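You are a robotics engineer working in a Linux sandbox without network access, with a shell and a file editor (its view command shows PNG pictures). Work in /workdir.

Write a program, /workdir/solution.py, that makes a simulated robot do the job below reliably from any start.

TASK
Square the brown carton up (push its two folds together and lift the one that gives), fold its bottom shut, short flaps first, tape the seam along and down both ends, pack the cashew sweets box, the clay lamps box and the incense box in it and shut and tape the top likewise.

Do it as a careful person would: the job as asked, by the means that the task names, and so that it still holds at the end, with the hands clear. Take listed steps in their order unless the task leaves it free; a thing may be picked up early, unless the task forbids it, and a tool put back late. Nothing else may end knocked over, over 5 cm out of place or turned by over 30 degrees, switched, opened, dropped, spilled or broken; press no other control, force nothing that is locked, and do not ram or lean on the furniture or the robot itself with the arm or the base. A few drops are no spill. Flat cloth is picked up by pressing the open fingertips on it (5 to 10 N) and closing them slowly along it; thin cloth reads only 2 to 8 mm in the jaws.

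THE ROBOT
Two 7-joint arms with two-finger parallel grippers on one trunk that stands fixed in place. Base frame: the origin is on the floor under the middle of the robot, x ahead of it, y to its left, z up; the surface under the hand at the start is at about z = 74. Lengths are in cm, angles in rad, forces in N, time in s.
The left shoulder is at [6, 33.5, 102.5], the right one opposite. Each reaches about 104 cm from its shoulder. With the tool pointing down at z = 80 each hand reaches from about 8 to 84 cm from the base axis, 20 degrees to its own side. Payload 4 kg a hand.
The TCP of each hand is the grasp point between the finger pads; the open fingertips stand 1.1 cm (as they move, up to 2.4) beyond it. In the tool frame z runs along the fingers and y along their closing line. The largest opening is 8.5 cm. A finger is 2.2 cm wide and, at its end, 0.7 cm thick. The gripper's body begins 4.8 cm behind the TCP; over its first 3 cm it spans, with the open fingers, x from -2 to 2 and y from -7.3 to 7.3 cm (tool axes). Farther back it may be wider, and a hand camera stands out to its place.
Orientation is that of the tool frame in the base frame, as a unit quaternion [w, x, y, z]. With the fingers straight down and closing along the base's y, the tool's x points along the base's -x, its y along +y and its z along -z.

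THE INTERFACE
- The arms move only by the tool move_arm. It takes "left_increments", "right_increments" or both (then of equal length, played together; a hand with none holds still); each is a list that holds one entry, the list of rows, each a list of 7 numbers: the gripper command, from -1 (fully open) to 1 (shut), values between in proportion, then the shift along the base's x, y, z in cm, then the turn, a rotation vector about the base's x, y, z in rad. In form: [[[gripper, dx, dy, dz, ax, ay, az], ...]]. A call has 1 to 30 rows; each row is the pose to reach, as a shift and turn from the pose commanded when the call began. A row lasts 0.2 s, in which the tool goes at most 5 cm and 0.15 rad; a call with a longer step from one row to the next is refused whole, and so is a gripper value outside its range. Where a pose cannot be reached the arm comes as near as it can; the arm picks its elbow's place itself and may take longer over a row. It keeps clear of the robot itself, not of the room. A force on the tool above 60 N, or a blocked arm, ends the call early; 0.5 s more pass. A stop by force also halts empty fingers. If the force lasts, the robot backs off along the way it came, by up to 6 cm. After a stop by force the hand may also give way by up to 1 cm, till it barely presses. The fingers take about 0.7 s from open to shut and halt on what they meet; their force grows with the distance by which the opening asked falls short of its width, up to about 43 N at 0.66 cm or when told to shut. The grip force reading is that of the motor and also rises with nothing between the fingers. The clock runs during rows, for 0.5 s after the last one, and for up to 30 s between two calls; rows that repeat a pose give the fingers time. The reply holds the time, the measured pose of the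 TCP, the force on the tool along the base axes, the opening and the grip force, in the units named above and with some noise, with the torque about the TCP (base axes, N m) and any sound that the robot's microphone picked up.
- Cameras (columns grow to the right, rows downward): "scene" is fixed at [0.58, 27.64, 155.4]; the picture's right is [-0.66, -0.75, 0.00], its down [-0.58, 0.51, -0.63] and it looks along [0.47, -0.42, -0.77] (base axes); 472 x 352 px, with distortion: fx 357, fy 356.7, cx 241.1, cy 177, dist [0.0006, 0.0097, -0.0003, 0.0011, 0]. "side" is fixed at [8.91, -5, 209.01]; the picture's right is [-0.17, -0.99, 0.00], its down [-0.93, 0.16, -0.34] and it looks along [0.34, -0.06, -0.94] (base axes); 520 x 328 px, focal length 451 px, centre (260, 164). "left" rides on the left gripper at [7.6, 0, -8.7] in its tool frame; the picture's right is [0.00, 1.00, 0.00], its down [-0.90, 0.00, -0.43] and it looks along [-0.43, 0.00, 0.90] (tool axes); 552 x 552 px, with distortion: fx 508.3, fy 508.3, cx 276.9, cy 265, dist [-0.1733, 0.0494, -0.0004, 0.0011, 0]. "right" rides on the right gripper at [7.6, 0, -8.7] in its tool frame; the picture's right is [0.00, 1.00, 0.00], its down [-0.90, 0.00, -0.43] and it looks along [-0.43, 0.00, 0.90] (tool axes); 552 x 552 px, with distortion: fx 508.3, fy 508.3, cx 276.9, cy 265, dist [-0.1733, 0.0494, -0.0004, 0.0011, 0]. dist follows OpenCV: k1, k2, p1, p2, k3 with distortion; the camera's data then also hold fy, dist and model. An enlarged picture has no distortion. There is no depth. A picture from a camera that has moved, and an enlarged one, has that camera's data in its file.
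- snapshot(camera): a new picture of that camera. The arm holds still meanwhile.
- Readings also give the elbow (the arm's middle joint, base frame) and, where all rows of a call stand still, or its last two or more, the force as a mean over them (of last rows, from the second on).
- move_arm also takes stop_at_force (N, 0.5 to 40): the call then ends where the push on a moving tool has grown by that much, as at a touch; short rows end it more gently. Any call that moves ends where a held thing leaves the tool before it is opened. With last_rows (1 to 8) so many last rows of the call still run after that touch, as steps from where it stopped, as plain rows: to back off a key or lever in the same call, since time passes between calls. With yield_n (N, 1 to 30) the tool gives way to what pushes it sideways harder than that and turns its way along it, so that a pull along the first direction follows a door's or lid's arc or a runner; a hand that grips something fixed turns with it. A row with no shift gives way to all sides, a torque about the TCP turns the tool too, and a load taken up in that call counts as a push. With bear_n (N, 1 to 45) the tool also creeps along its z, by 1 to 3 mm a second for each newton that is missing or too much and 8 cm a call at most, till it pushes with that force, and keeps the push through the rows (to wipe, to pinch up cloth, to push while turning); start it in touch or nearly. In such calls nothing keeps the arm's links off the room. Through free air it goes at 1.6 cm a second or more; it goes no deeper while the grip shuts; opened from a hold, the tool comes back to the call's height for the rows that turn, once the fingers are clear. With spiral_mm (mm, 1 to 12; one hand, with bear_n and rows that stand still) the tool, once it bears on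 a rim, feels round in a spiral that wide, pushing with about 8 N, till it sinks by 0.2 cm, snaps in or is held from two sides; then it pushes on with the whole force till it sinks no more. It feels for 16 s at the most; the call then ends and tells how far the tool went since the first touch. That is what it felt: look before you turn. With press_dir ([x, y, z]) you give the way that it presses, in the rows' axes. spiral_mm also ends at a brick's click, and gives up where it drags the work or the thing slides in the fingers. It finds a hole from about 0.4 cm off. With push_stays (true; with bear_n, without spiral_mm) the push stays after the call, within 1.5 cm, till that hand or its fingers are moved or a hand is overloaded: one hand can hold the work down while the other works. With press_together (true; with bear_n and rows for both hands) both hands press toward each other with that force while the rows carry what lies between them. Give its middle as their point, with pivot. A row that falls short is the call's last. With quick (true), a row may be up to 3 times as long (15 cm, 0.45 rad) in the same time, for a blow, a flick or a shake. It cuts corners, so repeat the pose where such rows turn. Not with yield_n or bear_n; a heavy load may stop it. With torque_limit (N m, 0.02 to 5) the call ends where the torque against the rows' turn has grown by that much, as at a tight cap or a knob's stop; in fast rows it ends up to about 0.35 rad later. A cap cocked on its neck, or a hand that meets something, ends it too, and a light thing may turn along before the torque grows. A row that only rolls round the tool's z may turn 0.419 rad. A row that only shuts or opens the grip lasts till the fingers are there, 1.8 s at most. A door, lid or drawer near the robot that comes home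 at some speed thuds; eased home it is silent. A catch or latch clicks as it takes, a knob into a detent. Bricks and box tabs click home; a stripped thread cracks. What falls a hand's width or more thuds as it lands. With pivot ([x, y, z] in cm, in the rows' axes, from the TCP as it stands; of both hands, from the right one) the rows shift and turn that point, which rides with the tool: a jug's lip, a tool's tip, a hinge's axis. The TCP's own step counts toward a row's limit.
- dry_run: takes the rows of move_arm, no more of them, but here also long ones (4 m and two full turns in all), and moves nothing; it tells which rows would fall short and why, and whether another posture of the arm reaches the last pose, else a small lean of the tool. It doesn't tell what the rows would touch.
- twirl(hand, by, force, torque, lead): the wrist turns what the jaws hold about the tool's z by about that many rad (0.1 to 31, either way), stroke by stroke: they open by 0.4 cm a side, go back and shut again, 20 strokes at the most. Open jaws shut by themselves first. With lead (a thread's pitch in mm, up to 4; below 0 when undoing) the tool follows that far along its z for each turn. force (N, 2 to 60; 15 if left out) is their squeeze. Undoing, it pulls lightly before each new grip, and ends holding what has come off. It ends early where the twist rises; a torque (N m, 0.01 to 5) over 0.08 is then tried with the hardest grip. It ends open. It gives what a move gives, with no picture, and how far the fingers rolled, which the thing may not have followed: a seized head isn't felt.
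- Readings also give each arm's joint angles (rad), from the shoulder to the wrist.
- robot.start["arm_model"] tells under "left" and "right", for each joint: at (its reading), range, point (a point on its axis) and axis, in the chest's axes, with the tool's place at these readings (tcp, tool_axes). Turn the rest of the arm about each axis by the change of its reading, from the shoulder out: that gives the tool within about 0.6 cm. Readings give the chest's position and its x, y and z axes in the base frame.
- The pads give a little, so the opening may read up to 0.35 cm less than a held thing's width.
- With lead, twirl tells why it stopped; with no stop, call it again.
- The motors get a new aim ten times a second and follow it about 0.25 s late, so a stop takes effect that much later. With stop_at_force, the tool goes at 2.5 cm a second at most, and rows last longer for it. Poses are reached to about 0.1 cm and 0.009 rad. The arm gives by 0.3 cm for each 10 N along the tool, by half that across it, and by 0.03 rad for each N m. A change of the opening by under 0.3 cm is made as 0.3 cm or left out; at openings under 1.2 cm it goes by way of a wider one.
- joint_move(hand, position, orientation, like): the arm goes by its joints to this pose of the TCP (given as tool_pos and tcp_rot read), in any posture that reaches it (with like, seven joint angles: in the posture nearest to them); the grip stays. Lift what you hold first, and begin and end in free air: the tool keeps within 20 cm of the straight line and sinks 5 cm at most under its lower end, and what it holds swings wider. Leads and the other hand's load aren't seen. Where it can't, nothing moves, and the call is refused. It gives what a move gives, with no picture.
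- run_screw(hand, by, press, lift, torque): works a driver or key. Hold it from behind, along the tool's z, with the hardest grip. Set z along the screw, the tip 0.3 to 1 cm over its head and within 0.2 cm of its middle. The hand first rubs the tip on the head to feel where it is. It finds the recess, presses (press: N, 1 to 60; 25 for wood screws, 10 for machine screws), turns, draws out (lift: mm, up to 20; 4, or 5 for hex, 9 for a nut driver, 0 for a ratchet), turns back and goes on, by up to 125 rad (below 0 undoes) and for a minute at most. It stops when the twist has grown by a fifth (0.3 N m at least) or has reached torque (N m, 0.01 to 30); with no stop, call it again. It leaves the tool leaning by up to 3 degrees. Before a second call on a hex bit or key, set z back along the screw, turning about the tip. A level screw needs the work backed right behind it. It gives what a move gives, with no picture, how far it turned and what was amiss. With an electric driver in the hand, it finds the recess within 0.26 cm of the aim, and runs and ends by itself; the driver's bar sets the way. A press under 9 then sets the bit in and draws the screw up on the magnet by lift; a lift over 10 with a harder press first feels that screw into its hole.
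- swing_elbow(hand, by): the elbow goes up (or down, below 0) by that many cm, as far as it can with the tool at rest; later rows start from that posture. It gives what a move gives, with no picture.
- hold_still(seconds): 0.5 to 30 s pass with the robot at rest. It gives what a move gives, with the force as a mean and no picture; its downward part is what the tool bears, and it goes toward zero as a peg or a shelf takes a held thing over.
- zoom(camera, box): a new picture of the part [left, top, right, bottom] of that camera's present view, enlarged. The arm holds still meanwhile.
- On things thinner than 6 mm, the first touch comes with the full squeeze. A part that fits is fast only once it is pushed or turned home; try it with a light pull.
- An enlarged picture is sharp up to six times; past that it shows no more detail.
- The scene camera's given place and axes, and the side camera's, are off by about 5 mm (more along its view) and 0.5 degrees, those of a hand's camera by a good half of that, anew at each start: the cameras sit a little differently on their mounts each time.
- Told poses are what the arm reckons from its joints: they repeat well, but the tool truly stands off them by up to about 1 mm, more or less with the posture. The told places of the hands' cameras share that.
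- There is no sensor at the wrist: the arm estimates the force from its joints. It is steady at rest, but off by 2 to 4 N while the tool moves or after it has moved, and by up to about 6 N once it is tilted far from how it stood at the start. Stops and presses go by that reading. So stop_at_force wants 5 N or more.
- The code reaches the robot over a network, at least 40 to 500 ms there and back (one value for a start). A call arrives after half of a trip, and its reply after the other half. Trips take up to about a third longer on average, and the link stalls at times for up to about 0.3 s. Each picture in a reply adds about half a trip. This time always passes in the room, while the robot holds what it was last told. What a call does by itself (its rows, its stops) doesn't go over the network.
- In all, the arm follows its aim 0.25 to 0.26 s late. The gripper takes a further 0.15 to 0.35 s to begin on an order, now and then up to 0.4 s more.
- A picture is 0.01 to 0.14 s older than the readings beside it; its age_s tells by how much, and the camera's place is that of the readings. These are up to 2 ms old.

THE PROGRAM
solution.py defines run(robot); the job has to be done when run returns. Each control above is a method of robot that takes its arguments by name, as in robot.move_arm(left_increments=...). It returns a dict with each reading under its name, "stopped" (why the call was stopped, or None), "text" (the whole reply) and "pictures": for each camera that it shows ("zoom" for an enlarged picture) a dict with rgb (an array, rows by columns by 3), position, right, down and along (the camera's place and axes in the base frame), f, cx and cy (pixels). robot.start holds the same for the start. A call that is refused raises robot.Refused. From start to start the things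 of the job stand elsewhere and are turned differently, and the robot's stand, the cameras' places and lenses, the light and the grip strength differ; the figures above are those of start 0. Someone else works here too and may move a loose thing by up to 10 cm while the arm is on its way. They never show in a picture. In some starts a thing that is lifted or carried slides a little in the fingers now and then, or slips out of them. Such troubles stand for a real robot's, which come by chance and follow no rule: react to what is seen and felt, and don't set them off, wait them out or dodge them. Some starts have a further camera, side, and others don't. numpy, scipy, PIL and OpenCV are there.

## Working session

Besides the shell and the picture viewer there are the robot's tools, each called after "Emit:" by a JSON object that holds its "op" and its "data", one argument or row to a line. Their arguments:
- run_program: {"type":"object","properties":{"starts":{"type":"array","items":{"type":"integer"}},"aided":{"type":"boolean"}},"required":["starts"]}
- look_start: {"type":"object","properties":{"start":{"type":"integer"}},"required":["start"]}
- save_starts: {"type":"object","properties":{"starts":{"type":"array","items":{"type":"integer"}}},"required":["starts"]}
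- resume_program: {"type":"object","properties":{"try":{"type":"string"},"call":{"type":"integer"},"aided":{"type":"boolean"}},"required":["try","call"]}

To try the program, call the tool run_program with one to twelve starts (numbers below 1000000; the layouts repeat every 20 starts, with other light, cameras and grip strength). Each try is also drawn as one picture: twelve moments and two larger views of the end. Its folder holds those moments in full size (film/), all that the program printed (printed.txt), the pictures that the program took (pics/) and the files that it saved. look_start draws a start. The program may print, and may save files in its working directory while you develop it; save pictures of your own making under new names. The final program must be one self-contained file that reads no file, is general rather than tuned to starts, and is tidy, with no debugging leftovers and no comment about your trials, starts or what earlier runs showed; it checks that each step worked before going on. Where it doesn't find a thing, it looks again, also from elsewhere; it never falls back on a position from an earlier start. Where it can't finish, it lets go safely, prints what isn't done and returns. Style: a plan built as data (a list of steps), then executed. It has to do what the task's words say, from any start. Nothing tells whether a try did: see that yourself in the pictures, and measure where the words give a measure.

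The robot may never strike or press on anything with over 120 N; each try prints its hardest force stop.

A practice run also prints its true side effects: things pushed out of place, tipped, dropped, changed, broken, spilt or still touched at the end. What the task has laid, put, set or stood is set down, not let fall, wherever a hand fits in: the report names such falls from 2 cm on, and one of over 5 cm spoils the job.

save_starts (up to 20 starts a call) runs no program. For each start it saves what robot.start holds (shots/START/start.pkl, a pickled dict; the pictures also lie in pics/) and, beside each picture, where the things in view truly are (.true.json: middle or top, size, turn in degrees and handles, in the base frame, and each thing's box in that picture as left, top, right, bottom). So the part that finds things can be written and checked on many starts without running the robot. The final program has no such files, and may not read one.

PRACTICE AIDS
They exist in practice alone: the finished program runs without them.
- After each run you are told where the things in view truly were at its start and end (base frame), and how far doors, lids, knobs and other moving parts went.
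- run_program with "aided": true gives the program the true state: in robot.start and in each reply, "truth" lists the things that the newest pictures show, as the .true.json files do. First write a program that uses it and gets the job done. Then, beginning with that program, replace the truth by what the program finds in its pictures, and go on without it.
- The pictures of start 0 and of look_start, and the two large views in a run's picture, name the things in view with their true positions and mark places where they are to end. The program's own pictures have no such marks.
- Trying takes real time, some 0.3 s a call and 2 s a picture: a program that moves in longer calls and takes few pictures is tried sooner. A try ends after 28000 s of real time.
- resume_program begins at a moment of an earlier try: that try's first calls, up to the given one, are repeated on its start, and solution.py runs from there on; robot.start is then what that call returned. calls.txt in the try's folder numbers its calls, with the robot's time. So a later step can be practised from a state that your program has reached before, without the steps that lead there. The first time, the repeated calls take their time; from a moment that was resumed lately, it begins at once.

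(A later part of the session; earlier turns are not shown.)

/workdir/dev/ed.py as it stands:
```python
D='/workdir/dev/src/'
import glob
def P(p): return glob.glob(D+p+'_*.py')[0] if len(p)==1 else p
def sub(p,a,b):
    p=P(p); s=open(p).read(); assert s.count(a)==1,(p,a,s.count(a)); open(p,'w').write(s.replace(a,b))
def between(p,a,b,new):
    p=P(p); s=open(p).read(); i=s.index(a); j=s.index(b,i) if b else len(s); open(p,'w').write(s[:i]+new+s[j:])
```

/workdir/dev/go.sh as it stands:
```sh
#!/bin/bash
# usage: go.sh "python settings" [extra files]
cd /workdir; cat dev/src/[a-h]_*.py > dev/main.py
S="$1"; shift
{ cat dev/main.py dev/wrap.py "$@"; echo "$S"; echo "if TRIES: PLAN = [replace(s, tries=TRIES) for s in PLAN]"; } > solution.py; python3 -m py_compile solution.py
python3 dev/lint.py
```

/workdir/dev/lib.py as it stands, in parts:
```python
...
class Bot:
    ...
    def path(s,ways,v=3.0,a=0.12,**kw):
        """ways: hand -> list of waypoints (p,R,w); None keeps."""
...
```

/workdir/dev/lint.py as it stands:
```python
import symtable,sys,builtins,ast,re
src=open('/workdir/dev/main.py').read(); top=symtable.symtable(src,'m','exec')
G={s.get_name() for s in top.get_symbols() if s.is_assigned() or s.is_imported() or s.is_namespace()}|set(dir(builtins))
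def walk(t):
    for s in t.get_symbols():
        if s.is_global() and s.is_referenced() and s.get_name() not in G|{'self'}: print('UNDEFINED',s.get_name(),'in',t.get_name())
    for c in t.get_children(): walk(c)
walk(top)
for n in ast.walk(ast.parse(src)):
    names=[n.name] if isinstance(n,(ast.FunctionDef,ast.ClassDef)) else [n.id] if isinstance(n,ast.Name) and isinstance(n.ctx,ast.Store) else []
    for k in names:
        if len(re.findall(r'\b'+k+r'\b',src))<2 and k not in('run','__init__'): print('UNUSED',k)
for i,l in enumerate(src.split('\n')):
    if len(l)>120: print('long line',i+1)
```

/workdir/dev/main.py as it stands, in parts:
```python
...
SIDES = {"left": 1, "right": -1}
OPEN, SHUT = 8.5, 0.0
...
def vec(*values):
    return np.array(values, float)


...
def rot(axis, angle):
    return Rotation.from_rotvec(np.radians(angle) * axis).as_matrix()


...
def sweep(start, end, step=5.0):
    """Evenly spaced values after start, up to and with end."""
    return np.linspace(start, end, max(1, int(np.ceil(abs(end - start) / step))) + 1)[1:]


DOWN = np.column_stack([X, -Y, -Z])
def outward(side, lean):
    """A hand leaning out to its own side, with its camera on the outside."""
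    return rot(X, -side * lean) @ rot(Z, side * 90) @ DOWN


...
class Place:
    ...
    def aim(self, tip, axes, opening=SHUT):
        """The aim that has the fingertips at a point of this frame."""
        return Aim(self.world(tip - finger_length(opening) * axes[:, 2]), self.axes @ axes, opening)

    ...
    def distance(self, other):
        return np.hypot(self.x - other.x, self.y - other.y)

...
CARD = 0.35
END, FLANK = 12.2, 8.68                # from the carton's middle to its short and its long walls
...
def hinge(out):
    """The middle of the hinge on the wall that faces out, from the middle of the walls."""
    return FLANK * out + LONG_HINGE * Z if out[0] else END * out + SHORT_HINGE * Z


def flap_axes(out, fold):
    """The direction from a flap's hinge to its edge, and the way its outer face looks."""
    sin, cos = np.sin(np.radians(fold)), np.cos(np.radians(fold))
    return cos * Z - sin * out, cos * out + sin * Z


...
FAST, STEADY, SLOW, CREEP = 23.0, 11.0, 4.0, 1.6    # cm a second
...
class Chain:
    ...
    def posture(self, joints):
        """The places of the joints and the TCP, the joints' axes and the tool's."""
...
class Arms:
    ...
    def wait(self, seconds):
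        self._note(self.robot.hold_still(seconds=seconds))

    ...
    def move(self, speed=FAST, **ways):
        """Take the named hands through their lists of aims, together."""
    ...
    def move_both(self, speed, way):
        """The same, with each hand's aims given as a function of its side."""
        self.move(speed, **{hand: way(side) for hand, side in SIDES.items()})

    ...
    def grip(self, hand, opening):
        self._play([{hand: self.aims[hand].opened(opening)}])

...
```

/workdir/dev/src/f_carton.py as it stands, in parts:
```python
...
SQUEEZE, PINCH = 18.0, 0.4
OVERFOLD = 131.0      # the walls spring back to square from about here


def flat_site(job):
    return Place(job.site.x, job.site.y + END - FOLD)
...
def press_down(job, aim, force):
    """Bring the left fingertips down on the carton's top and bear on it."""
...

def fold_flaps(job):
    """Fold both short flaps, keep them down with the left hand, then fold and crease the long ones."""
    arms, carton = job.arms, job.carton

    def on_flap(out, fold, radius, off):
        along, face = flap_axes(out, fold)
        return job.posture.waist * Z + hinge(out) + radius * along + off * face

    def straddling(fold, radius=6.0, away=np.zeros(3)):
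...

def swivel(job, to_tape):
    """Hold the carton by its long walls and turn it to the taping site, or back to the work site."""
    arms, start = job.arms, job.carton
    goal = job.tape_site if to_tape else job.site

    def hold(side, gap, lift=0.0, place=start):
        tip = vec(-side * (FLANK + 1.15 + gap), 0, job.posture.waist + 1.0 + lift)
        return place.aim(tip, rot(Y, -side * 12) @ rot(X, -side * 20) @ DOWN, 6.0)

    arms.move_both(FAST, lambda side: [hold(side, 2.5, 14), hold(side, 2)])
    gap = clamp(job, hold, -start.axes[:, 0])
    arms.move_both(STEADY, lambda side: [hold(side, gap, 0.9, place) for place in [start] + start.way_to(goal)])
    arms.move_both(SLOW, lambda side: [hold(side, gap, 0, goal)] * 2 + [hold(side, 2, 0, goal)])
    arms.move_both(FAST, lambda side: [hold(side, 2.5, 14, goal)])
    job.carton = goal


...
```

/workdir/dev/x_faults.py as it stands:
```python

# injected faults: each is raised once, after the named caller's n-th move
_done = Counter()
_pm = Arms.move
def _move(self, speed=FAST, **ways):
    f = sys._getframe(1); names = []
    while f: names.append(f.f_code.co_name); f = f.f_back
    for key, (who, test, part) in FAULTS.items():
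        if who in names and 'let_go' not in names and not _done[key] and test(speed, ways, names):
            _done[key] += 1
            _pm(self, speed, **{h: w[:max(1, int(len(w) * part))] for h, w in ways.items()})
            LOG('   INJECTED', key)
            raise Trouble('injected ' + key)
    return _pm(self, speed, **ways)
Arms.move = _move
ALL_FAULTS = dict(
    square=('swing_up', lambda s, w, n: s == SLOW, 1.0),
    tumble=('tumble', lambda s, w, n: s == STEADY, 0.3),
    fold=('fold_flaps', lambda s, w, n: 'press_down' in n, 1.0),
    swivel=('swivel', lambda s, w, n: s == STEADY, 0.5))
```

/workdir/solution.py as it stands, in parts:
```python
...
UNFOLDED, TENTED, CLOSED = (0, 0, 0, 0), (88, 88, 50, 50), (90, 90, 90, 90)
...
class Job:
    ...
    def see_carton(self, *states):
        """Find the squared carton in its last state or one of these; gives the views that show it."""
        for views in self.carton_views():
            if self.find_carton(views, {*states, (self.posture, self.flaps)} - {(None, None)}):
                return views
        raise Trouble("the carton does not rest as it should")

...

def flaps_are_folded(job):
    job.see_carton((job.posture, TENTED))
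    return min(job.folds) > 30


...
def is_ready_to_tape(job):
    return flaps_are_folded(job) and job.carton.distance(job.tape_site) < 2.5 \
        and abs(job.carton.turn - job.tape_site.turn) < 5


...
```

```bash
cd /workdir && python3 - <<'E'
import sys; sys.path.insert(0,'dev')
from ed import *
sub('f','''def flaps_are_folded(job):
    job.see_carton((job.posture, TENTED))
    return min(job.folds) > 30
''','''def flaps_are_folded(job, least=42):
    job.see_carton((job.posture, TENTED))
    return min(job.folds) > least
''')
sub('f','''    return flaps_are_folded(job) and job''','''    return flaps_are_folded(job, 30) and job''')
E
ls runs/079_start124/state_* runs/079_start101/state_*; dev/go.sh "FAULTS={'fold':ALL_FAULTS['fold']}; LAST=11; RESUME=('079_start124',$(grep 'done 4' runs/079_start124/log.txt | awk '{print $5}'))" dev/x_faults.py; tail -2 solution.py
```

```text
runs/079_start101/state_008.pkl
runs/079_start101/state_042.pkl
runs/079_start101/state_053.pkl
runs/079_start101/state_076.pkl
runs/079_start101/state_098.pkl
runs/079_start101/state_117.pkl
runs/079_start101/state_136.pkl
runs/079_start101/state_154.pkl
runs/079_start124/state_008.pkl
runs/079_start124/state_030.pkl
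runs/079_start124/state_053.pkl
runs/079_start124/state_076.pkl
runs/079_start124/state_100.pkl
runs/079_start124/state_119.pkl
runs/079_start124/state_140.pkl
runs/079_start124/state_158.pkl
FAULTS={'fold':ALL_FAULTS['fold']}; LAST=11; RESUME=('079_start124',119)
if TRIES: PLAN = [replace(s, tries=TRIES) for s in PLAN]
```

Emit:
{"op": "resume_program", "data": {
  "try": "079_start124",
  "call": 119,
  "aided": true
}}

```text
start 124: the program ran to its end; ended at 400 s after 96 calls; force stops 0; side effects: none; picture: runs/080_start124/film.png
truly, at the start (base frame, cm): brown carton middle [46.4, -15.9, 74.2], turned -7.0 degrees; cashew sweets box middle [39.9, 23.5, 75.7], turned -108.0 degrees; brown carton inside top [45.8, -20.3, 82.8], turned -7.0 degrees; clay lamps box middle [51.5, 13.5, 75.9], turned 64.0 degrees; incense box middle [71.3, 14.9, 75.2], turned -1.0 degrees; brown carton left bottom flap middle [41.8, -24.4, 74.9], turned to 0.0 degrees (shut 90.0, open 0.0); brown carton front bottom flap middle [45.2, -25.2, 74.2], turned to 0.0 degrees (shut 90.0, open 0.0); brown carton left wall middle [42.9, -15.5, 74.9], turned to 2.0 degrees (shut 90.0, open 0.0); brown carton back bottom flap middle [62.1, -27.3, 75.2], turned to 0.0 degrees (shut 90.0, open 0.0); brown carton back wall middle [63.2, -18.0, 75.2], turned to 178.0 degrees (shut 90.0, open 0.0); brown carton right bottom flap middle [65.6, -27.3, 74.5], turned to -0.0 degrees (shut 90.0, open 0.0); brown carton left top flap middle [44.0, -6.5, 74.9], turned to 0.0 degrees (shut 90.0, open 0.0); brown carton front top flap middle [47.5, -6.6, 74.2], turned to 0.0 degrees (shut 90.0, open 0.0); brown carton back top flap middle [64.4, -8.6, 75.2], turned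 to 0.0 degrees (shut 90.0, open 0.0); red tape gun middle [53.9, -55.6, 76.9], turned 10.0 degrees; carton leaflet middle [86.8, -31.1, 87.3], turned -91.0 degrees
truly, at the end (base frame, cm): brown carton middle [40.5, -14.5, 87.6], turned -81.0 degrees; cashew sweets box middle [42.0, 26.4, 75.7], turned -90.0 degrees; brown carton inside top [49.0, -13.0, 92.1], turned -81.0 degrees; clay lamps box middle [52.5, 24.9, 75.9], turned -90.0 degrees; incense box middle [71.3, 14.9, 75.2], turned -1.0 degrees; brown carton right bottom flap middle [50.1, -20.6, 92.4], turned to 88.6 degrees (shut 90.0, open 0.0); brown carton back bottom flap middle [57.0, -11.2, 97.0], turned to 7.1 degrees (shut 90.0, open 0.0); brown carton front bottom flap middle [43.7, -13.9, 95.5], turned to 50.1 degrees (shut 90.0, open 0.0); brown carton right wall middle [51.0, -24.8, 87.6], turned to 91.6 degrees (shut 90.0, open 0.0); brown carton left bottom flap middle [47.8, -5.0, 92.6], turned to 85.9 degrees (shut 90.0, open 0.0); brown carton back wall middle [57.5, -11.1, 87.6], turned to 88.4 degrees (shut 90.0, open 0.0); brown carton left wall middle [47.0, -0.8, 87.6], turned to 91.6 degrees (shut 90.0, open 0.0); brown carton right top flap middle [51.0, -24.8, 78.7], turned to -0.0 degrees (shut 90.0, open 0.0); brown carton front top flap middle [40.6, -14.4, 78.3], turned to 1.6 degrees (shut 90.0, open 0.0); brown carton back top flap middle [57.5, -11.1, 78.3], turned to 0.0 degrees (shut 90.0, open 0.0)
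truly, parts that move: brown carton left bottom flap turns from 90 (shut) to 0 (open) degrees: 0 at the start, 0 to 90.1 on the way, 85.9 at the end; brown carton front bottom flap turns from 90 (shut) to 0 (open) degrees: 0 at the start, 0 to 90.3 on the way, 50.1 at the end; brown carton left wall turns from 90 (shut) to 0 (open) degrees: 2 at the start, 2 to 134.8 on the way, 91.6 at the end; brown carton back bottom flap turns from 90 (shut) to 0 (open) degrees: 0 at the start, -9.7 to 68.5 on the way, 7.1 at the end; brown carton back wall turns from 90 (shut) to 0 (open) degrees: 178 at the start, 45.2 to 178 on the way, 88.4 at the end; brown carton right bottom flap turns from 90 (shut) to 0 (open) degrees: -0 at the start, -0.1 to 98.8 on the way, 88.6 at the end; brown carton left top flap turns from 90 (shut) to 0 (open) degrees: 0 at the start, 0 to 0.3 on the way, 0.2 at the end; brown carton front top flap turns from 90 (shut) to 0 (open) degrees: 0 at the start, -9.1 to 3.9 on the way, 1.6 at the end
fold the bottom flaps, short ones first: injected fold
turn the bottom seam to the tape gun: the right hand cannot reach
turn the bottom seam to the tape gun: the right hand cannot reach
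turn the bottom seam to the tape gun: the right hand cannot reach
turn the bottom seam to the tape gun: the right hand cannot reach
turn the bottom seam to the tape gun: the carton is not between the hands
turn the bottom seam to the tape gun: the right hand cannot reach
FAILED step 6 turn the bottom seam to the tape gun at call 215, 398.8 s
```

```bash
cd /workdir && grep -A52 INJECTED runs/080_start124/log.txt | sed 's/ ?[lr]q([^)]*)e([^)]*)//g' | grep -v "pic " | cut -c1-200
```

```text
   INJECTED fold
135 264s let_go:1287 R(49.2,-21.0,95.6)F(4,1,17)w3.8 | bbf=50.8 fbf=90 ftf=2.1 lbf=89.7 lw=91.3 rbf=91.6 C(39.2,-9.0,87.6)-98,90
136 266s _move:1978 L(40.9,-7.2,95.5)F(2,-4,6)w0.0 R(52.4,-24.9,94.9)F(0,2,-1)w4.1 | bbf=39 fbf=88 ftf=3.4 lbf=89.7 lw=87.7 rbf=89.5 C(38.0,-7.9,87.6)-95,90
137 268s _move:1978 L(40.6,-6.9,104.0)F(-1,-1,-1)w0.0 R(52.3,-24.9,104.0)F(-0,0,-1)w4.1 | bbf=38.6 fbf=49 lbf=88.8 lw=88 rbf=88.5 C(38.4,-7.7,87.6)-95,90
138 271s _move:1978 L(50.6,5.4,117.9)F(-0,0,-1)w8.5 R(50.4,-25.2,117.9)F(1,4,-1)w8.5 | bbf=38.6 fbf=49 lbf=88.8 lw=88 rbf=88.5 C(38.4,-7.7,87.6)-95,90
      fit carton (46.8,-8.7,-5.3,1.2,0.2,0.3,2.5,0.0) 0.55
      fit carton (46.8,-8.7,-5.3,1.4,92.4,96.0,38.8,49.3) 0.94
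   seen find_carton True (46.8,-8.7,-5.3) skew 1.4 folds (92,96,39,49)
141 275s _move:1978 L(46.2,1.6,99.3)F(-0,-1,0)w8.5 R(45.2,-25.0,99.6)F(2,2,4)w0.0 | bbf=38.6 fbf=51.8 ftf=1.3 lbf=88.8 lw=88 rbf=88.5 C(38.3,-7.7,87.6)-95,90
142 279s _move:1978 L(45.6,-8.1,95.0)F(1,10,18)w8.6 R(47.2,-17.6,96.4)F(0,-8,38)w0.0 | bbf=47.4 btf=10.3 fbf=80.3 ftf=-8.4 lbf=89.2 lw=90 rbf=89.2 C(38.8,-12.9,87.6)-91,90
143 280s _move:1978 L(45.7,-8.2,94.9)F(-1,12,29)w8.6 R(47.3,-17.5,96.3)F(4,-8,35)w0.0 | bbf=47.9 btf=11 fbf=81 ftf=-9.1 lbf=89.2 lw=90 rbf=89.2 C(38.9,-12.9,87.6)-91,90
144 283s _move:1978 L(45.4,-8.5,94.0)F(-1,3,17)w8.6 R(54.5,-20.7,98.7)F(2,-5,2)w4.0 | bbf=-9.7 btf=4.6 fbf=90.3 ftf=-1.9 lbf=90 lw=92.1 rbf=90 C(39.3,-13.8,87.6)-84,90
145 284s fold_flaps:1365 L(45.3,-8.4,94.0)F(-3,5,18)w8.6 R(54.6,-20.8,98.6)F(3,-8,2)w0.4 | bbf=6.7 btf=3.4 fbf=90.3 ftf=-1.2 lbf=90 lw=92.1 rbf=90 C(39.5,-13.8,87.6)-83,90
146 288s _move:1978 L(45.5,-8.5,94.0)F(2,3,15)w8.7 R(48.6,-19.9,96.9)F(-0,-5,54)w0.0 | bbf=7 btf=3.8 fbf=90.3 ftf=-1.7 lbf=90 lw=92.1 rbf=90 C(39.6,-13.9,87.6)-83,90
147 290s _move:1978 L(43.8,-8.5,98.8)F(-0,0,-1)w8.5 R(48.7,-19.9,96.9)F(1,-4,56)w0.0 | bbf=7 btf=4.5 fbf=90.3 ftf=-2.4 lbf=90 lw=92.1 rbf=90 C(39.7,-13.9,87.6)-83,90
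148 295s _move:1978 L(35.4,-8.5,101.1)F(-0,0,-1)w0.0 R(48.7,-19.9,96.9)F(2,-4,57)w0.0 | bbf=7 btf=4.6 fbf=90.3 ftf=-2.5 lbf=90 lw=92.1 rbf=90 C(39.7,-13.9,87.6)-83,90
149 299s _move:1978 L(44.7,-9.3,95.5)F(-0,-1,-0)w0.0 R(48.7,-19.9,96.9)F(2,-4,56)w0.0 | bbf=7 btf=4.6 fbf=90.3 ftf=-2.5 lbf=90 lw=92.1 rbf=90 C(39.8,-13.9,87.6)-83,90
150 300s _move:1978 L(44.8,-9.4,95.4)F(-2,0,5)w0.0 R(48.7,-19.9,96.9)F(3,-5,56)w0.0 | bbf=7 btf=4.7 fbf=90.3 ftf=-2.7 lbf=90.1 lw=92.1 rbf=90 C(39.8,-13.9,87.6)-83,90
151 301s _move:1978 L(44.8,-9.4,95.4)F(-2,2,12)w0.0 R(48.7,-19.9,96.9)F(3,-4,56)w0.0 | bbf=7 btf=4.8 fbf=90.3 ftf=-2.7 lbf=90.1 lw=92.1 rbf=90.1 C(39.8,-13.9,87.6)-83,90
152 304s _move:1978 L(44.9,-9.4,95.4)F(-4,0,11)w0.0 R(49.1,-25.7,99.1)F(0,1,-1)w2.0 | bbf=7 btf=3.9 fbf=90.3 ftf=-1.8 lbf=90 lw=92.1 rbf=90 C(39.7,-13.9,87.6)-83,90
153 306s _move:1978 L(44.9,-9.4,95.4)F(-4,-0,10)w0.0 R(54.1,-19.5,101.0)F(2,4,-1)w0.0 | bbf=7 btf=3.9 fbf=90.3 ftf=-1.8 lbf=90 lw=92.1 rbf=90 C(39.7,-13.9,87.6)-83,90
154 309s _move:1978 L(44.9,-9.4,95.4)F(-3,-0,11)w0.0 R(47.9,-19.0,95.4)F(0,1,8)w0.0 | bbf=7 btf=4.2 fbf=90.3 ftf=-2.1 lbf=90 lw=92.1 rbf=90 C(39.7,-13.9,87.6)-83,90
155 314s wait:540 L(44.9,-9.4,95.4)F(-3,-0,11)w0.0 R(47.9,-19.0,95.4)F(0,1,8)w0.0 | bbf=7 btf=4.2 fbf=90.3 ftf=-2.1 lbf=90 lw=92.1 rbf=90 C(39.7,-13.9,87.6)-83,90
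156 317s _move:1978 L(41.0,-6.0,105.7)F(-0,-2,-3)w0.0 R(51.8,-22.4,105.7)F(2,2,-0)w0.0 | bbf=6.9 btf=1.9 fbf=50.6 lbf=85.8 lw=91.8 rbf=88.8 C(43.2,-15.4,87.6)-73,90
157 321s _move:1978 L(50.8,6.5,117.8)F(0,-1,-1)w8.5 R(50.6,-24.0,117.7)F(-1,1,-0)w8.5 | bbf=6.9 btf=1.9 fbf=50.6 lbf=85.8 lw=91.8 rbf=88.8 C(43.2,-15.4,87.6)-73,90
      fit carton (51.3,-12.7,16.8,-2.0,74.8,95.5,89.9,51.3) 0.75
   seen find_carton True (51.3,-12.7,16.8) skew -2.0 folds (75,96,90,51)
   done 5 at call 159
== 6 turn the bottom seam to the tape gun
160 324s _move:1978 L(40.9,-12.6,106.2)F(0,-0,-0)w6.0 R(61.7,-11.7,106.2)F(0,2,1)w6.0 | bbf=6.9 btf=1.9 fbf=50.6 lbf=85.8 lw=91.8 rbf=88.8 C(43.2,-15.4,87.6)-73,90
161 327s _move:1978 L(39.2,-15.8,104.3)F(-1,-0,-1)w6.0 R(62.8,-10.3,104.8)F(1,3,2)w6.0 | bbf=6.9 btf=1.9 fbf=50.6 lbf=85.8 lw=91.8 rbf=88.8 C(43.2,-15.4,87.6)-73,90 ! right hand out of reach, approach
162 328s raise_elbow:543 R(62.7,-10.3,104.8)F(0,3,3)w6.0 | bbf=6.9 btf=1.9 fbf=50.6 lbf=85.8 lw=91.8 rbf=88.8 C(43.2,-15.4,87.6)-73,90 e(42,-27,123)
163 329s _move:1978 L(38.5,-15.9,104.3)F(-1,-1,-2)w6.0 R(62.9,-10.2,104.7)F(-1,2,0)w6.0 | bbf=6.9 btf=1.9 fbf=50.6 lbf=85.8 lw=91.8 rbf=88.8 C(43.2,-15.4,87.6)-73,90 ! right hand out of reach, approac
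   OFF left (1.4,0.4,3.5)
164 331s raise_elbow:543 R(62.9,-10.2,104.8)F(-1,2,0)w6.0 | bbf=6.9 btf=1.9 fbf=50.6 lbf=85.8 lw=91.8 rbf=88.8 C(43.2,-15.4,87.6)-73,90 e(42,-27,123)
165 332s _move:1978 L(38.3,-16.0,104.2)F(-1,-0,-1)w6.0 R(63.1,-10.2,104.6)F(1,1,1)w6.0 | bbf=6.9 btf=1.9 fbf=50.6 lbf=85.8 lw=91.8 rbf=88.8 C(43.2,-15.4,87.6)-73,90 ! right hand out of reach, approach
   OFF left (1.6,0.4,3.5)
166 334s raise_elbow:543 R(63.1,-10.1,104.7)F(3,1,-1)w6.0 | bbf=6.9 btf=1.9 fbf=50.6 lbf=85.8 lw=91.8 rbf=88.8 C(43.2,-15.4,87.6)-73,90 e(42,-26,123)
167 334s _move:1978 L(38.3,-16.0,104.3)F(-1,-0,-1)w6.0 R(63.2,-10.0,104.6)F(2,3,-0)w6.0 | bbf=6.9 btf=1.9 fbf=50.6 lbf=85.8 lw=91.8 rbf=88.8 C(43.2,-15.4,87.6)-73,90 ! right hand out of reach, approac
   OFF left (1.8,0.4,3.5)
168 336s raise_elbow:543 R(63.1,-10.1,104.6)F(2,3,-0)w6.0 | bbf=6.9 btf=1.9 fbf=50.6 lbf=85.8 lw=91.8 rbf=88.8 C(43.2,-15.4,87.6)-73,90 e(42,-27,123)
169 337s _move:1978 L(38.2,-16.1,104.3)F(-2,-0,-1)w6.0 R(63.3,-10.1,104.5)F(2,2,1)w6.0 | bbf=6.9 btf=1.9 fbf=50.6 lbf=85.8 lw=91.8 rbf=88.8 C(43.2,-15.4,87.6)-73,90 ! right hand out of reach, approach
   OFF left (1.8,0.4,3.5)
170 339s raise_elbow:543 R(63.3,-10.1,104.5)F(1,2,1)w6.0 | bbf=6.9 btf=1.9 fbf=50.6 lbf=85.8 lw=91.8 rbf=88.8 C(43.2,-15.4,87.6)-73,90 e(42,-27,123)
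171 340s _move:1978 L(38.1,-16.1,104.2)F(-1,-1,-1)w6.0 R(63.4,-10.1,104.5)F(0,3,1)w6.0 | bbf=6.9 btf=1.9 fbf=50.6 lbf=85.8 lw=91.8 rbf=88.8 C(43.2,-15.4,87.6)-73,90 ! right hand out of reach, approach
   OFF left (1.8,0.4,3.5)
172 342s raise_elbow:543 R(63.4,-10.1,104.6)F(1,2,2)w6.0 | bbf=6.9 btf=1.9 fbf=50.6 lbf=85.8 lw=91.8 rbf=88.8 C(43.2,-15.4,87.6)-73,90 e(43,-27,122)
173 344s _move:1978 L(38.1,-16.1,104.2)F(-1,-1,-1)w6.0 R(63.5,-9.9,104.4)F(1,2,-1)w6.0 | bbf=6.9 btf=1.9 fbf=50.6 lbf=85.8 lw=91.8 rbf=88.8 C(43.2,-15.4,87.6)-73,90 ! right hand out of reach, approach
   OFF left (1.8,0.4,3.5)
```

View /workdir/runs/080_start124/film.png

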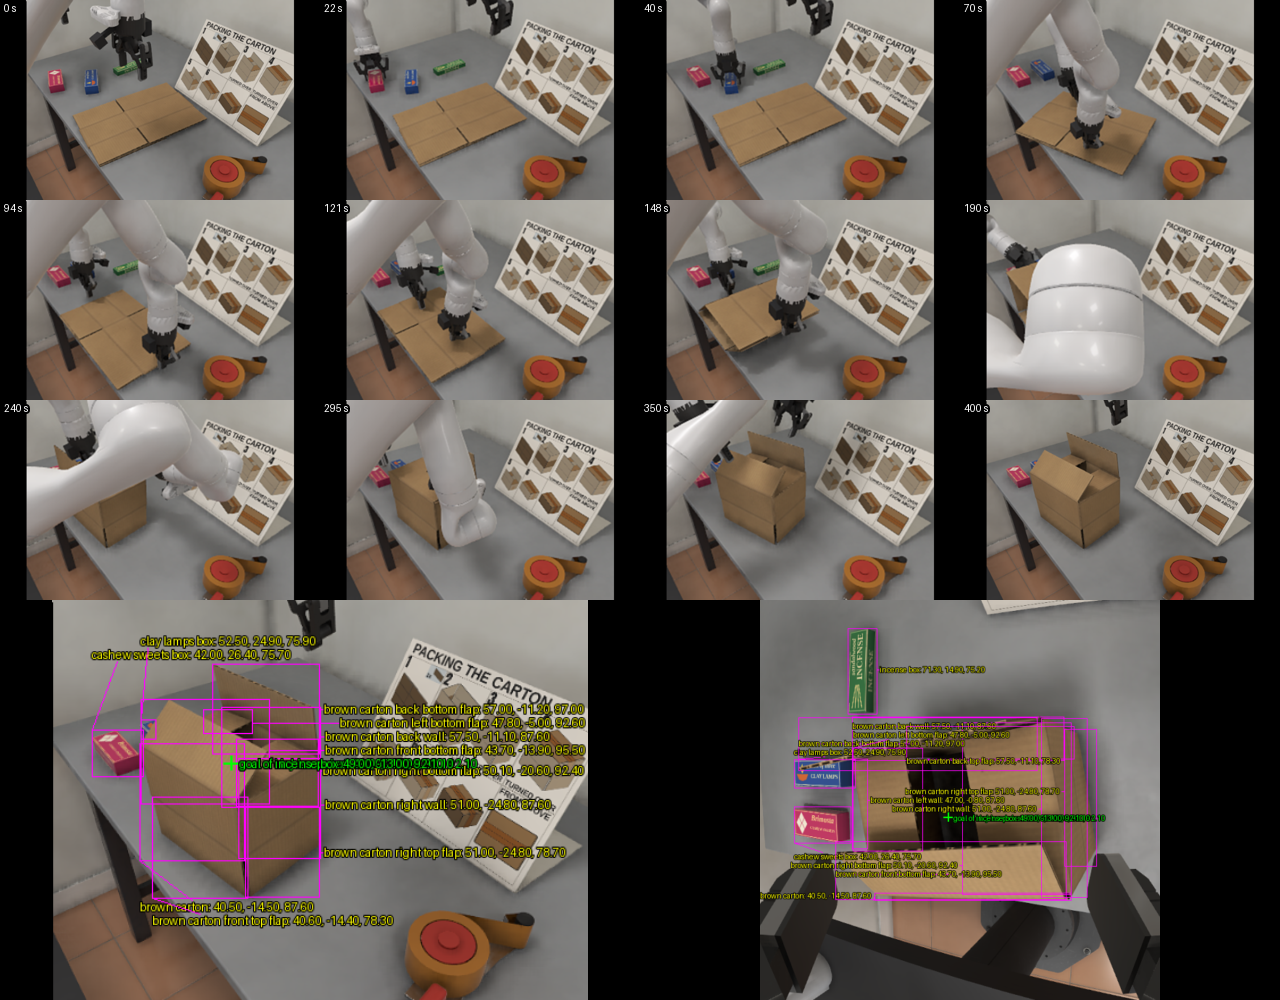

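```bash
cd /workdir && python3 - <<'E'
import sys; sys.path.insert(0,'dev')
from ed import *
between('f','def fold_flaps(job):','def swivel(job, to_tape):','''def on_flap(job, out, fold, radius, off):
    along, face = flap_axes(out, fold)
    return job.posture.waist * Z + hinge(out) + radius * along + off * face


def pushing_flap(job, side, out, fold, away=np.zeros(3)):
    axes = outward(side, 32)
    off = CARD / 2 + abs(flap_axes(out, fold)[1] @ axes[:, :2]) @ (0.95, 0.7)
    radius, along = (6.5, 3.5 * side - 5.5) if out[0] else (5.5, 0)
    return job.carton.aim(on_flap(job, out, fold, radius, off) + along * Y + away, axes)


def fold_all_flaps(job):
    """Fold both short flaps, keep them down with the left hand, then fold the long ones."""
    arms, carton, pushing = job.arms, job.carton, partial(pushing_flap, job)

    def straddling(fold, radius=6.0, away=np.zeros(3)):
        tip = on_flap(job, Y, fold, radius, 0.3) + vec(-1.5, -OPEN / 2, 0) + away
        return carton.aim(tip, rot(Y, -13) @ DOWN, OPEN)

    def pinching(fold, opening, back=0.0):
        """A push on one long flap alone would shift the carton, so the first is turned by its edge."""
        axes = rot(Y, -fold) @ outward(-1, 72)
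        return carton.aim(on_flap(job, X, fold, 5.4, 0) - (END - 3.4) * Y - back * axes[:, 2], axes, opening)

    edge = END - OPEN / 2
    arms.move(left=[straddling(0, away=3 * Y + 8 * Z), straddling(0, away=2 * Y)],
              right=[pushing(-1, -Y, 0, 8 * Z - 5 * Y), pushing(-1, -Y, 0, -2 * Y)])
    folds = [0, *sweep(0, 88, 7)]
    arms.move(STEADY, left=[straddling(fold) for fold in folds] + [straddling(88), straddling(88, edge)],
              right=[pushing(-1, -Y, fold) for fold in folds + [100]])
    arms.move(SLOW, left=[straddling(95, edge)])
    arms.move(right=[pushing(-1, -Y, 100, 6 * Z - 9 * Y), pinching(0, 4, 7), pinching(0, 4)])
    arms.grip("right", PINCH)
    arms.move(STEADY, right=[pinching(fold, PINCH) for fold in sweep(0, 68, 4)])
    arms.move(STEADY, left=[straddling(95, edge, vec(-1.5, 0, 6))])
    arms.move(left=[straddling(95, edge, vec(-2, 0, 12)), pushing(1, -X, 0, 6 * Z - 2 * X), pushing(1, -X, 0, -2 * X)])
    arms.move(STEADY, left=[pushing(1, -X, fold) for fold in [0, *sweep(0, 88, 6)]])
    press_down(job, pushing(1, -X, 90), 14)
    arms.move(STEADY, right=[pinching(fold, 2) for fold in sweep(68, 35)] + [pinching(35, 2, 6)])
    arms.move(right=[pushing(-1, X, 20, vec(2, -6, 2)), pushing(-1, X, 20, X)])
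    arms.move(STEADY, right=[pushing(-1, X, fold) for fold in sweep(20, 92, 6)])


def fold_long_flaps(job):
    """Push the long flaps down, first one that leans in already, so that its hand steadies the carton."""
    for hand, side in sorted(SIDES.items(), reverse=bool(job.folds[3] < LEANING_IN)):
        out = -side * X
        job.arms.move(**{hand: [pushing_flap(job, side, out, 0, 2 * out + height * Z) for height in (6, 0)]})
        job.arms.move(STEADY, **{hand: [pushing_flap(job, side, out, fold) for fold in sweep(0, 95, 6)]})


def fold_flaps(job):
    """Fold the flaps that are still to be folded, and hold the long ones down till they are creased."""
    if max(job.folds[2:]) < LEANING_IN:
        fold_all_flaps(job)
    else:
        fold_long_flaps(job)
    job.arms.wait(4)
    job.arms.move_both(STEADY, lambda side: [pushing_flap(job, side, -side * X, fold) for fold in sweep(90, 30, 10)]
                       + [pushing_flap(job, side, -side * X, 30, 5 * Z + side * 3 * Y)])


def flaps_are_folded(job):
    job.see_carton((job.posture, TENTED))
    return min(job.folds) > CREASED[0] and max(job.folds[2:]) < CREASED[1]


''')
sub('f','''    return flaps_are_folded(job, 30) and job.carton.distance(job.tape_site) < 2.5 \\
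''','''    job.see_carton((job.posture, TENTED))
    return min(job.folds) > 30 and job.carton.distance(job.tape_site) < 2.5 \\
''')
sub('f','''OVERFOLD = 131.0      # the walls spring back to square from about here
''','''OVERFOLD = 131.0      # the walls spring back to square from about here
CREASED = 42, 66      # a long flap that was held flat springs back to between these folds
LEANING_IN = 20
''')
import re,glob,collections
C=collections.Counter();D=collections.Counter()
for f in sorted(glob.glob('runs/0[4-7]*/log.txt')):
    step=None
    for l in open(f):
        m=re.match(r'== (\d+)',l)
        if m: step=int(m[1])
        m=re.search(r'find_carton True.*folds \((.*)\)',l)
        if m and step in (5,18): C[max(map(int,m[1].split(',')[2:]))]+=1
        if m and step in (4,17): D[max(map(int,m[1].split(',')[2:]))]+=1
print(sorted(C.items()));print(sorted(D.items()))
E
dev/go.sh "FAULTS={'fold':ALL_FAULTS['fold']}; LAST=11; RESUME=('079_start124',119)" dev/x_faults.py
```

```text
[(50, 6), (51, 42), (52, 25), (53, 6)]
[(-1, 2), (0, 19), (1, 58), (2, 25), (4, 2), (5, 1)]
```

Emit:
{"op": "resume_program", "data": {
  "try": "079_start124",
  "call": 119,
  "aided": true
}}

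```text
start 124: the program ran to its end; ended at 447 s after 103 calls; force stops 0; side effects: none; picture: runs/081_start124/film.png
truly, at the start (base frame, cm): brown carton middle [46.4, -15.9, 74.2], turned -7.0 degrees; cashew sweets box middle [39.9, 23.5, 75.7], turned -108.0 degrees; brown carton inside top [45.8, -20.3, 82.8], turned -7.0 degrees; clay lamps box middle [51.5, 13.5, 75.9], turned 64.0 degrees; incense box middle [71.3, 14.9, 75.2], turned -1.0 degrees; brown carton left bottom flap middle [41.8, -24.4, 74.9], turned to 0.0 degrees (shut 90.0, open 0.0); brown carton front bottom flap middle [45.2, -25.2, 74.2], turned to 0.0 degrees (shut 90.0, open 0.0); brown carton left wall middle [42.9, -15.5, 74.9], turned to 2.0 degrees (shut 90.0, open 0.0); brown carton back bottom flap middle [62.1, -27.3, 75.2], turned to 0.0 degrees (shut 90.0, open 0.0); brown carton back wall middle [63.2, -18.0, 75.2], turned to 178.0 degrees (shut 90.0, open 0.0); brown carton right bottom flap middle [65.6, -27.3, 74.5], turned to -0.0 degrees (shut 90.0, open 0.0); brown carton left top flap middle [44.0, -6.5, 74.9], turned to 0.0 degrees (shut 90.0, open 0.0); brown carton front top flap middle [47.5, -6.6, 74.2], turned to 0.0 degrees (shut 90.0, open 0.0); brown carton back top flap middle [64.4, -8.6, 75.2], turned to 0.0 degrees (shut 90.0, open 0.0); red tape gun middle [53.9, -55.6, 76.9], turned 10.0 degrees; carton leaflet middle [86.8, -31.1, 87.3], turned -91.0 degrees
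truly, at the end (base frame, cm): brown carton middle [37.3, -9.5, 87.6], turned -91.0 degrees; cashew sweets box middle [42.0, 26.4, 75.7], turned -90.0 degrees; brown carton inside top [46.0, -9.7, 92.1], turned -91.0 degrees; clay lamps box middle [52.5, 24.9, 75.9], turned -90.0 degrees; incense box middle [71.3, 14.9, 75.2], turned -1.0 degrees; brown carton right bottom flap middle [45.8, -17.6, 92.3], turned to 90.0 degrees (shut 90.0, open 0.0); brown carton left bottom flap middle [46.2, -1.9, 92.3], turned to 90.0 degrees (shut 90.0, open 0.0); brown carton right wall middle [45.7, -21.9, 87.6], turned to 89.6 degrees (shut 90.0, open 0.0); brown carton left wall middle [46.3, 2.5, 87.6], turned to 89.6 degrees (shut 90.0, open 0.0); brown carton front bottom flap middle [41.7, -9.6, 92.7], turned to 90.2 degrees (shut 90.0, open 0.0); brown carton back bottom flap middle [50.4, -9.9, 92.7], turned to 90.2 degrees (shut 90.0, open 0.0); brown carton right top flap middle [45.7, -21.9, 78.7], turned to -0.0 degrees (shut 90.0, open 0.0); brown carton left top flap middle [46.3, 2.4, 78.7], turned to 0.2 degrees (shut 90.0, open 0.0); brown carton back wall middle [54.7, -10.0, 87.6], turned to 90.4 degrees (shut 90.0, open 0.0); red tape gun middle [53.9, -55.6, 76.9], turned 10.0 degrees; brown carton front top flap middle [37.4, -9.5, 78.3], turned to 0.4 degrees (shut 90.0, open 0.0)
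truly, parts that move: brown carton left bottom flap turns from 90 (shut) to 0 (open) degrees: 0 at the start, 0 to 90 on the way, 90 at the end; brown carton front bottom flap turns from 90 (shut) to 0 (open) degrees: 0 at the start, -0.9 to 90.3 on the way, 90.2 at the end; brown carton left wall turns from 90 (shut) to 0 (open) degrees: 2 at the start, 2 to 92.1 on the way, 89.6 at the end; brown carton back bottom flap turns from 90 (shut) to 0 (open) degrees: 0 at the start, -1.5 to 90.3 on the way, 90.2 at the end; brown carton back wall turns from 90 (shut) to 0 (open) degrees: 178 at the start, 87.9 to 178 on the way, 90.4 at the end; brown carton right bottom flap turns from 90 (shut) to 0 (open) degrees: -0 at the start, -0 to 99.3 on the way, 90 at the end; brown carton left top flap turns from 90 (shut) to 0 (open) degrees: 0 at the start, 0 to 0.2 on the way, 0.2 at the end; brown carton front top flap turns from 90 (shut) to 0 (open) degrees: 0 at the start, -1 to 5.3 on the way, 0.4 at the end
fold the bottom flaps, short ones first: injected fold
done to step 11, call 222, 446.7 s
```

```bash
cd /workdir && grep -A26 INJECTED runs/081_start124/log.txt | sed 's/ ?[lr]q([^)]*)e([^)]*)//g' | grep -v "pic " | cut -c1-200
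```

```text
   INJECTED fold
135 263s let_go:1289 L(43.8,-10.9,95.5)F(-4,-2,6)w0.0 R(49.3,-21.2,95.7)F(3,1,10)w3.8 | bbf=49.9 fbf=90 ftf=2.1 lbf=89.7 lw=90.9 rbf=89.7 C(39.2,-8.6,87.6)-99,90
136 265s _move:1999 L(40.8,-7.1,95.5)F(2,-5,6)w0.0 R(52.5,-25.0,95.1)F(2,2,-0)w4.0 | bbf=37.6 fbf=88.9 ftf=4.3 lbf=89.7 lw=87.7 rbf=89.6 C(37.7,-7.2,87.6)-96,90
137 267s _move:1999 L(40.5,-6.9,103.9)F(-1,-1,-1)w0.0 R(52.5,-24.9,104.0)F(-1,0,1)w4.0 | bbf=37.3 fbf=49.5 ftf=1.1 lbf=88.8 lw=88 rbf=88.5 C(38.1,-7.1,87.6)-96,90
138 270s _move:1999 L(50.6,5.4,118.0)F(-1,-0,-2)w8.5 R(50.4,-25.3,117.9)F(2,2,-0)w8.5 | bbf=37.3 fbf=49.5 ftf=1.1 lbf=88.8 lw=88 rbf=88.5 C(38.1,-7.1,87.6)-96,90
      fit carton (46.5,-8.2,-6.2,1.4,-0.3,0.0,2.4,0.0) 0.57
      fit carton (46.5,-8.2,-6.1,1.5,93.2,95.6,37.6,50.1) 0.94
   seen find_carton True (46.5,-8.2,-6.1) skew 1.5 folds (93,96,38,50)
141 274s _move:1999 L(35.0,-7.8,101.1)F(-0,-0,-0)w0.0 | bbf=37.3 fbf=49.5 ftf=1.1 lbf=88.8 lw=88 rbf=88.5 C(38.1,-7.1,87.6)-96,90
142 278s _move:1999 L(44.5,-8.8,95.4)F(-1,0,10)w0.0 | bbf=37.1 btf=2.6 fbf=90.3 lbf=90 lw=87.9 rbf=90 C(38.8,-7.2,87.6)-96,90
143 282s _move:1999 L(44.5,-8.8,95.4)F(-1,-0,10)w0.0 R(56.8,-19.6,101.1)F(0,1,-1)w0.0 | bbf=37.1 btf=2.7 fbf=90.3 lbf=90 lw=87.9 rbf=90 C(38.8,-7.2,87.6)-96,90
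144 286s _move:1999 L(44.4,-8.8,95.4)F(-3,0,10)w0.0 R(47.6,-18.6,95.4)F(-0,2,12)w0.0 | bbf=90.3 btf=2 fbf=90.3 lbf=90 lw=88 rbf=90 C(38.7,-7.2,87.6)-96,90
145 291s wait:540 L(44.4,-8.8,95.4)F(-3,0,10)w0.0 R(47.6,-18.6,95.4)F(-0,2,13)w0.0 | bbf=90.3 btf=2 fbf=90.3 lbf=90 lw=88 rbf=90 C(38.7,-7.2,87.6)-96,90
146 294s _move:1999 L(40.6,-5.3,105.6)F(-1,-1,-2)w0.0 R(51.3,-22.1,105.7)F(1,2,-0)w0.0 | bbf=51 btf=1.5 fbf=52.6 lbf=88.7 lw=88.3 rbf=88.7 C(38.6,-7.2,87.6)-96,90
147 297s _move:1999 L(50.7,7.0,117.9)F(-1,-1,-2)w8.5 R(50.5,-23.5,117.9)F(0,3,-2)w8.5 | bbf=51 btf=1.5 fbf=52.6 lbf=88.7 lw=88.3 rbf=88.7 C(38.6,-7.2,87.6)-96,90
      fit carton (47.0,-8.3,-6.1,1.0,92.0,92.8,51.9,53.0) 0.95
   seen find_carton True (47.0,-8.3,-6.1) skew 1.0 folds (92,93,52,53)
   done 5 at call 149
== 6 turn the bottom seam to the tape gun
150 301s _move:1999 L(35.1,-6.5,90.3)F(-1,-1,-1)w6.0 R(59.0,-10.2,90.2)F(1,2,0)w6.0 | bbf=51 btf=1.5 fbf=52.6 lbf=88.7 lw=88.3 rbf=88.7 C(38.6,-7.2,87.6)-96,90
151 303s _move:1999 L(37.0,-6.6,90.3)F(-13,2,3)w6.1 R(57.2,-10.5,90.2)F(12,-2,0)w6.1 | bbf=49.5 btf=1.2 fbf=50.4 lbf=87.3 lw=90 rbf=87.3 C(38.5,-7.1,87.6)-99,90
152 305s _move:1999 L(41.2,-8.7,90.9)F(-6,9,-2)w6.1 R(53.0,-25.6,91.2)F(8,-8,-1)w6.0 | bbf=48.9 btf=1.2 fbf=50.4 lbf=87.3 lw=90.1 rbf=87.5 C(42.0,-10.1,88.3)-144,89
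153 307s raise_elbow:543 L(41.2,-8.7,90.9)F(-5,9,-2)w6.1 R(53.0,-25.6,91.1)F(8,-8,-2)w6.0 | bbf=48.9 btf=1.2 fbf=50.4 lbf=87.4 lw=90.1 rbf=87.5 C(42.0,-10.2,88.3)-144,89 e(29,22,136)
```

```bash
cd /workdir && python3 - <<'E'
import sys; sys.path.insert(0,'dev')
from ed import *
sub('f','''    if max(job.folds[2:]) < LEANING_IN:
        fold_all_flaps(job)
    else:
        fold_long_flaps(job)
''','''    if job.flaps == TENTED and max(job.folds[2:]) > LEANING_IN:
        fold_long_flaps(job)
    else:
        fold_all_flaps(job)
''')
E
dev/go.sh ""; cp dev/main.py solution.py; awk 'length>120' solution.py; cat dev/verify.py; python3 dev/verify.py v/ver1.png 077_start120 077_start121 077_start122 077_start123; python3 dev/verify.py v/ver2.png 077_start125 077_start126 077_start127 077_start128; python3 dev/verify.py v/ver3.png 077_start129 077_start130 077_start131
```

```text
import sys,glob,json,os
import numpy as np
from PIL import Image,ImageDraw
out=sys.argv[1]; runs=[glob.glob(f'/workdir/runs/{r}')[0] for r in sys.argv[2:]]
S=270
m=Image.new('RGB',(S*5,S*len(runs)))
for row,run in enumerate(runs):
    def pics(side):
        fs=sorted(glob.glob(f'{run}/pics/*_{side}.png'))[1:]
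        return [(f,json.load(open(f[:-3]+'json'))) for f in fs]
    L,R=pics('left'),pics('right')
    def al(j):
        for k in ('along','looks_along','forward'):
            if k in j: return np.array(j[k])
        raise SystemExit(str(j))
    def like(P): return [f for f,j in P if al(j)@al(P[-1][1])>0.99]
    l,r=like(L),like(R)
    num=lambda f:int(os.path.basename(f)[:3])
    # packed: last left picture of the longest run of left-only pictures after the bottom is taped
    rs=[num(f) for f,_ in R if num(f)>num(l[0])]
    gaps=[(b-a,b) for a,b in zip(rs,rs[1:])]
    end=max(gaps)[1]
    packed=[f for f,_ in L if num(f)<end-3][-1]
    print(run,[num(f) for f in l],[num(f) for f in r],num(packed))
    for c,f in enumerate([l[0],r[0],packed,l[-1],r[-1]]):
        im=Image.open(f).convert('RGB').crop((40,20,512,492)).resize((S,S),Image.LANCZOS)
        ImageDraw.Draw(im).text((2,2),run[-3:]+' '+os.path.basename(f),fill=(255,255,0))
        m.paste(im,(c*S,row*S))
m.save(out)
/workdir/runs/077_start120 [217, 400] [218, 401] 300
/workdir/runs/077_start121 [214, 413] [215, 414] 296
/workdir/runs/077_start122 [222, 428] [223, 429] 325
/workdir/runs/077_start123 [216, 404] [217, 405] 298
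/workdir/runs/077_start125 [213, 392] [214, 393] 292
/workdir/runs/077_start126 [214, 415] [215, 416] 315
/workdir/runs/077_start127 [220, 444] [221, 445] 315
/workdir/runs/077_start128 [232, 434] [233, 435] 308
/workdir/runs/077_start129 [211, 393] [212, 394] 293
/workdir/runs/077_start130 [234, 421] [235, 422] 328
/workdir/runs/077_start131 [221, 406] [222, 407] 303
```

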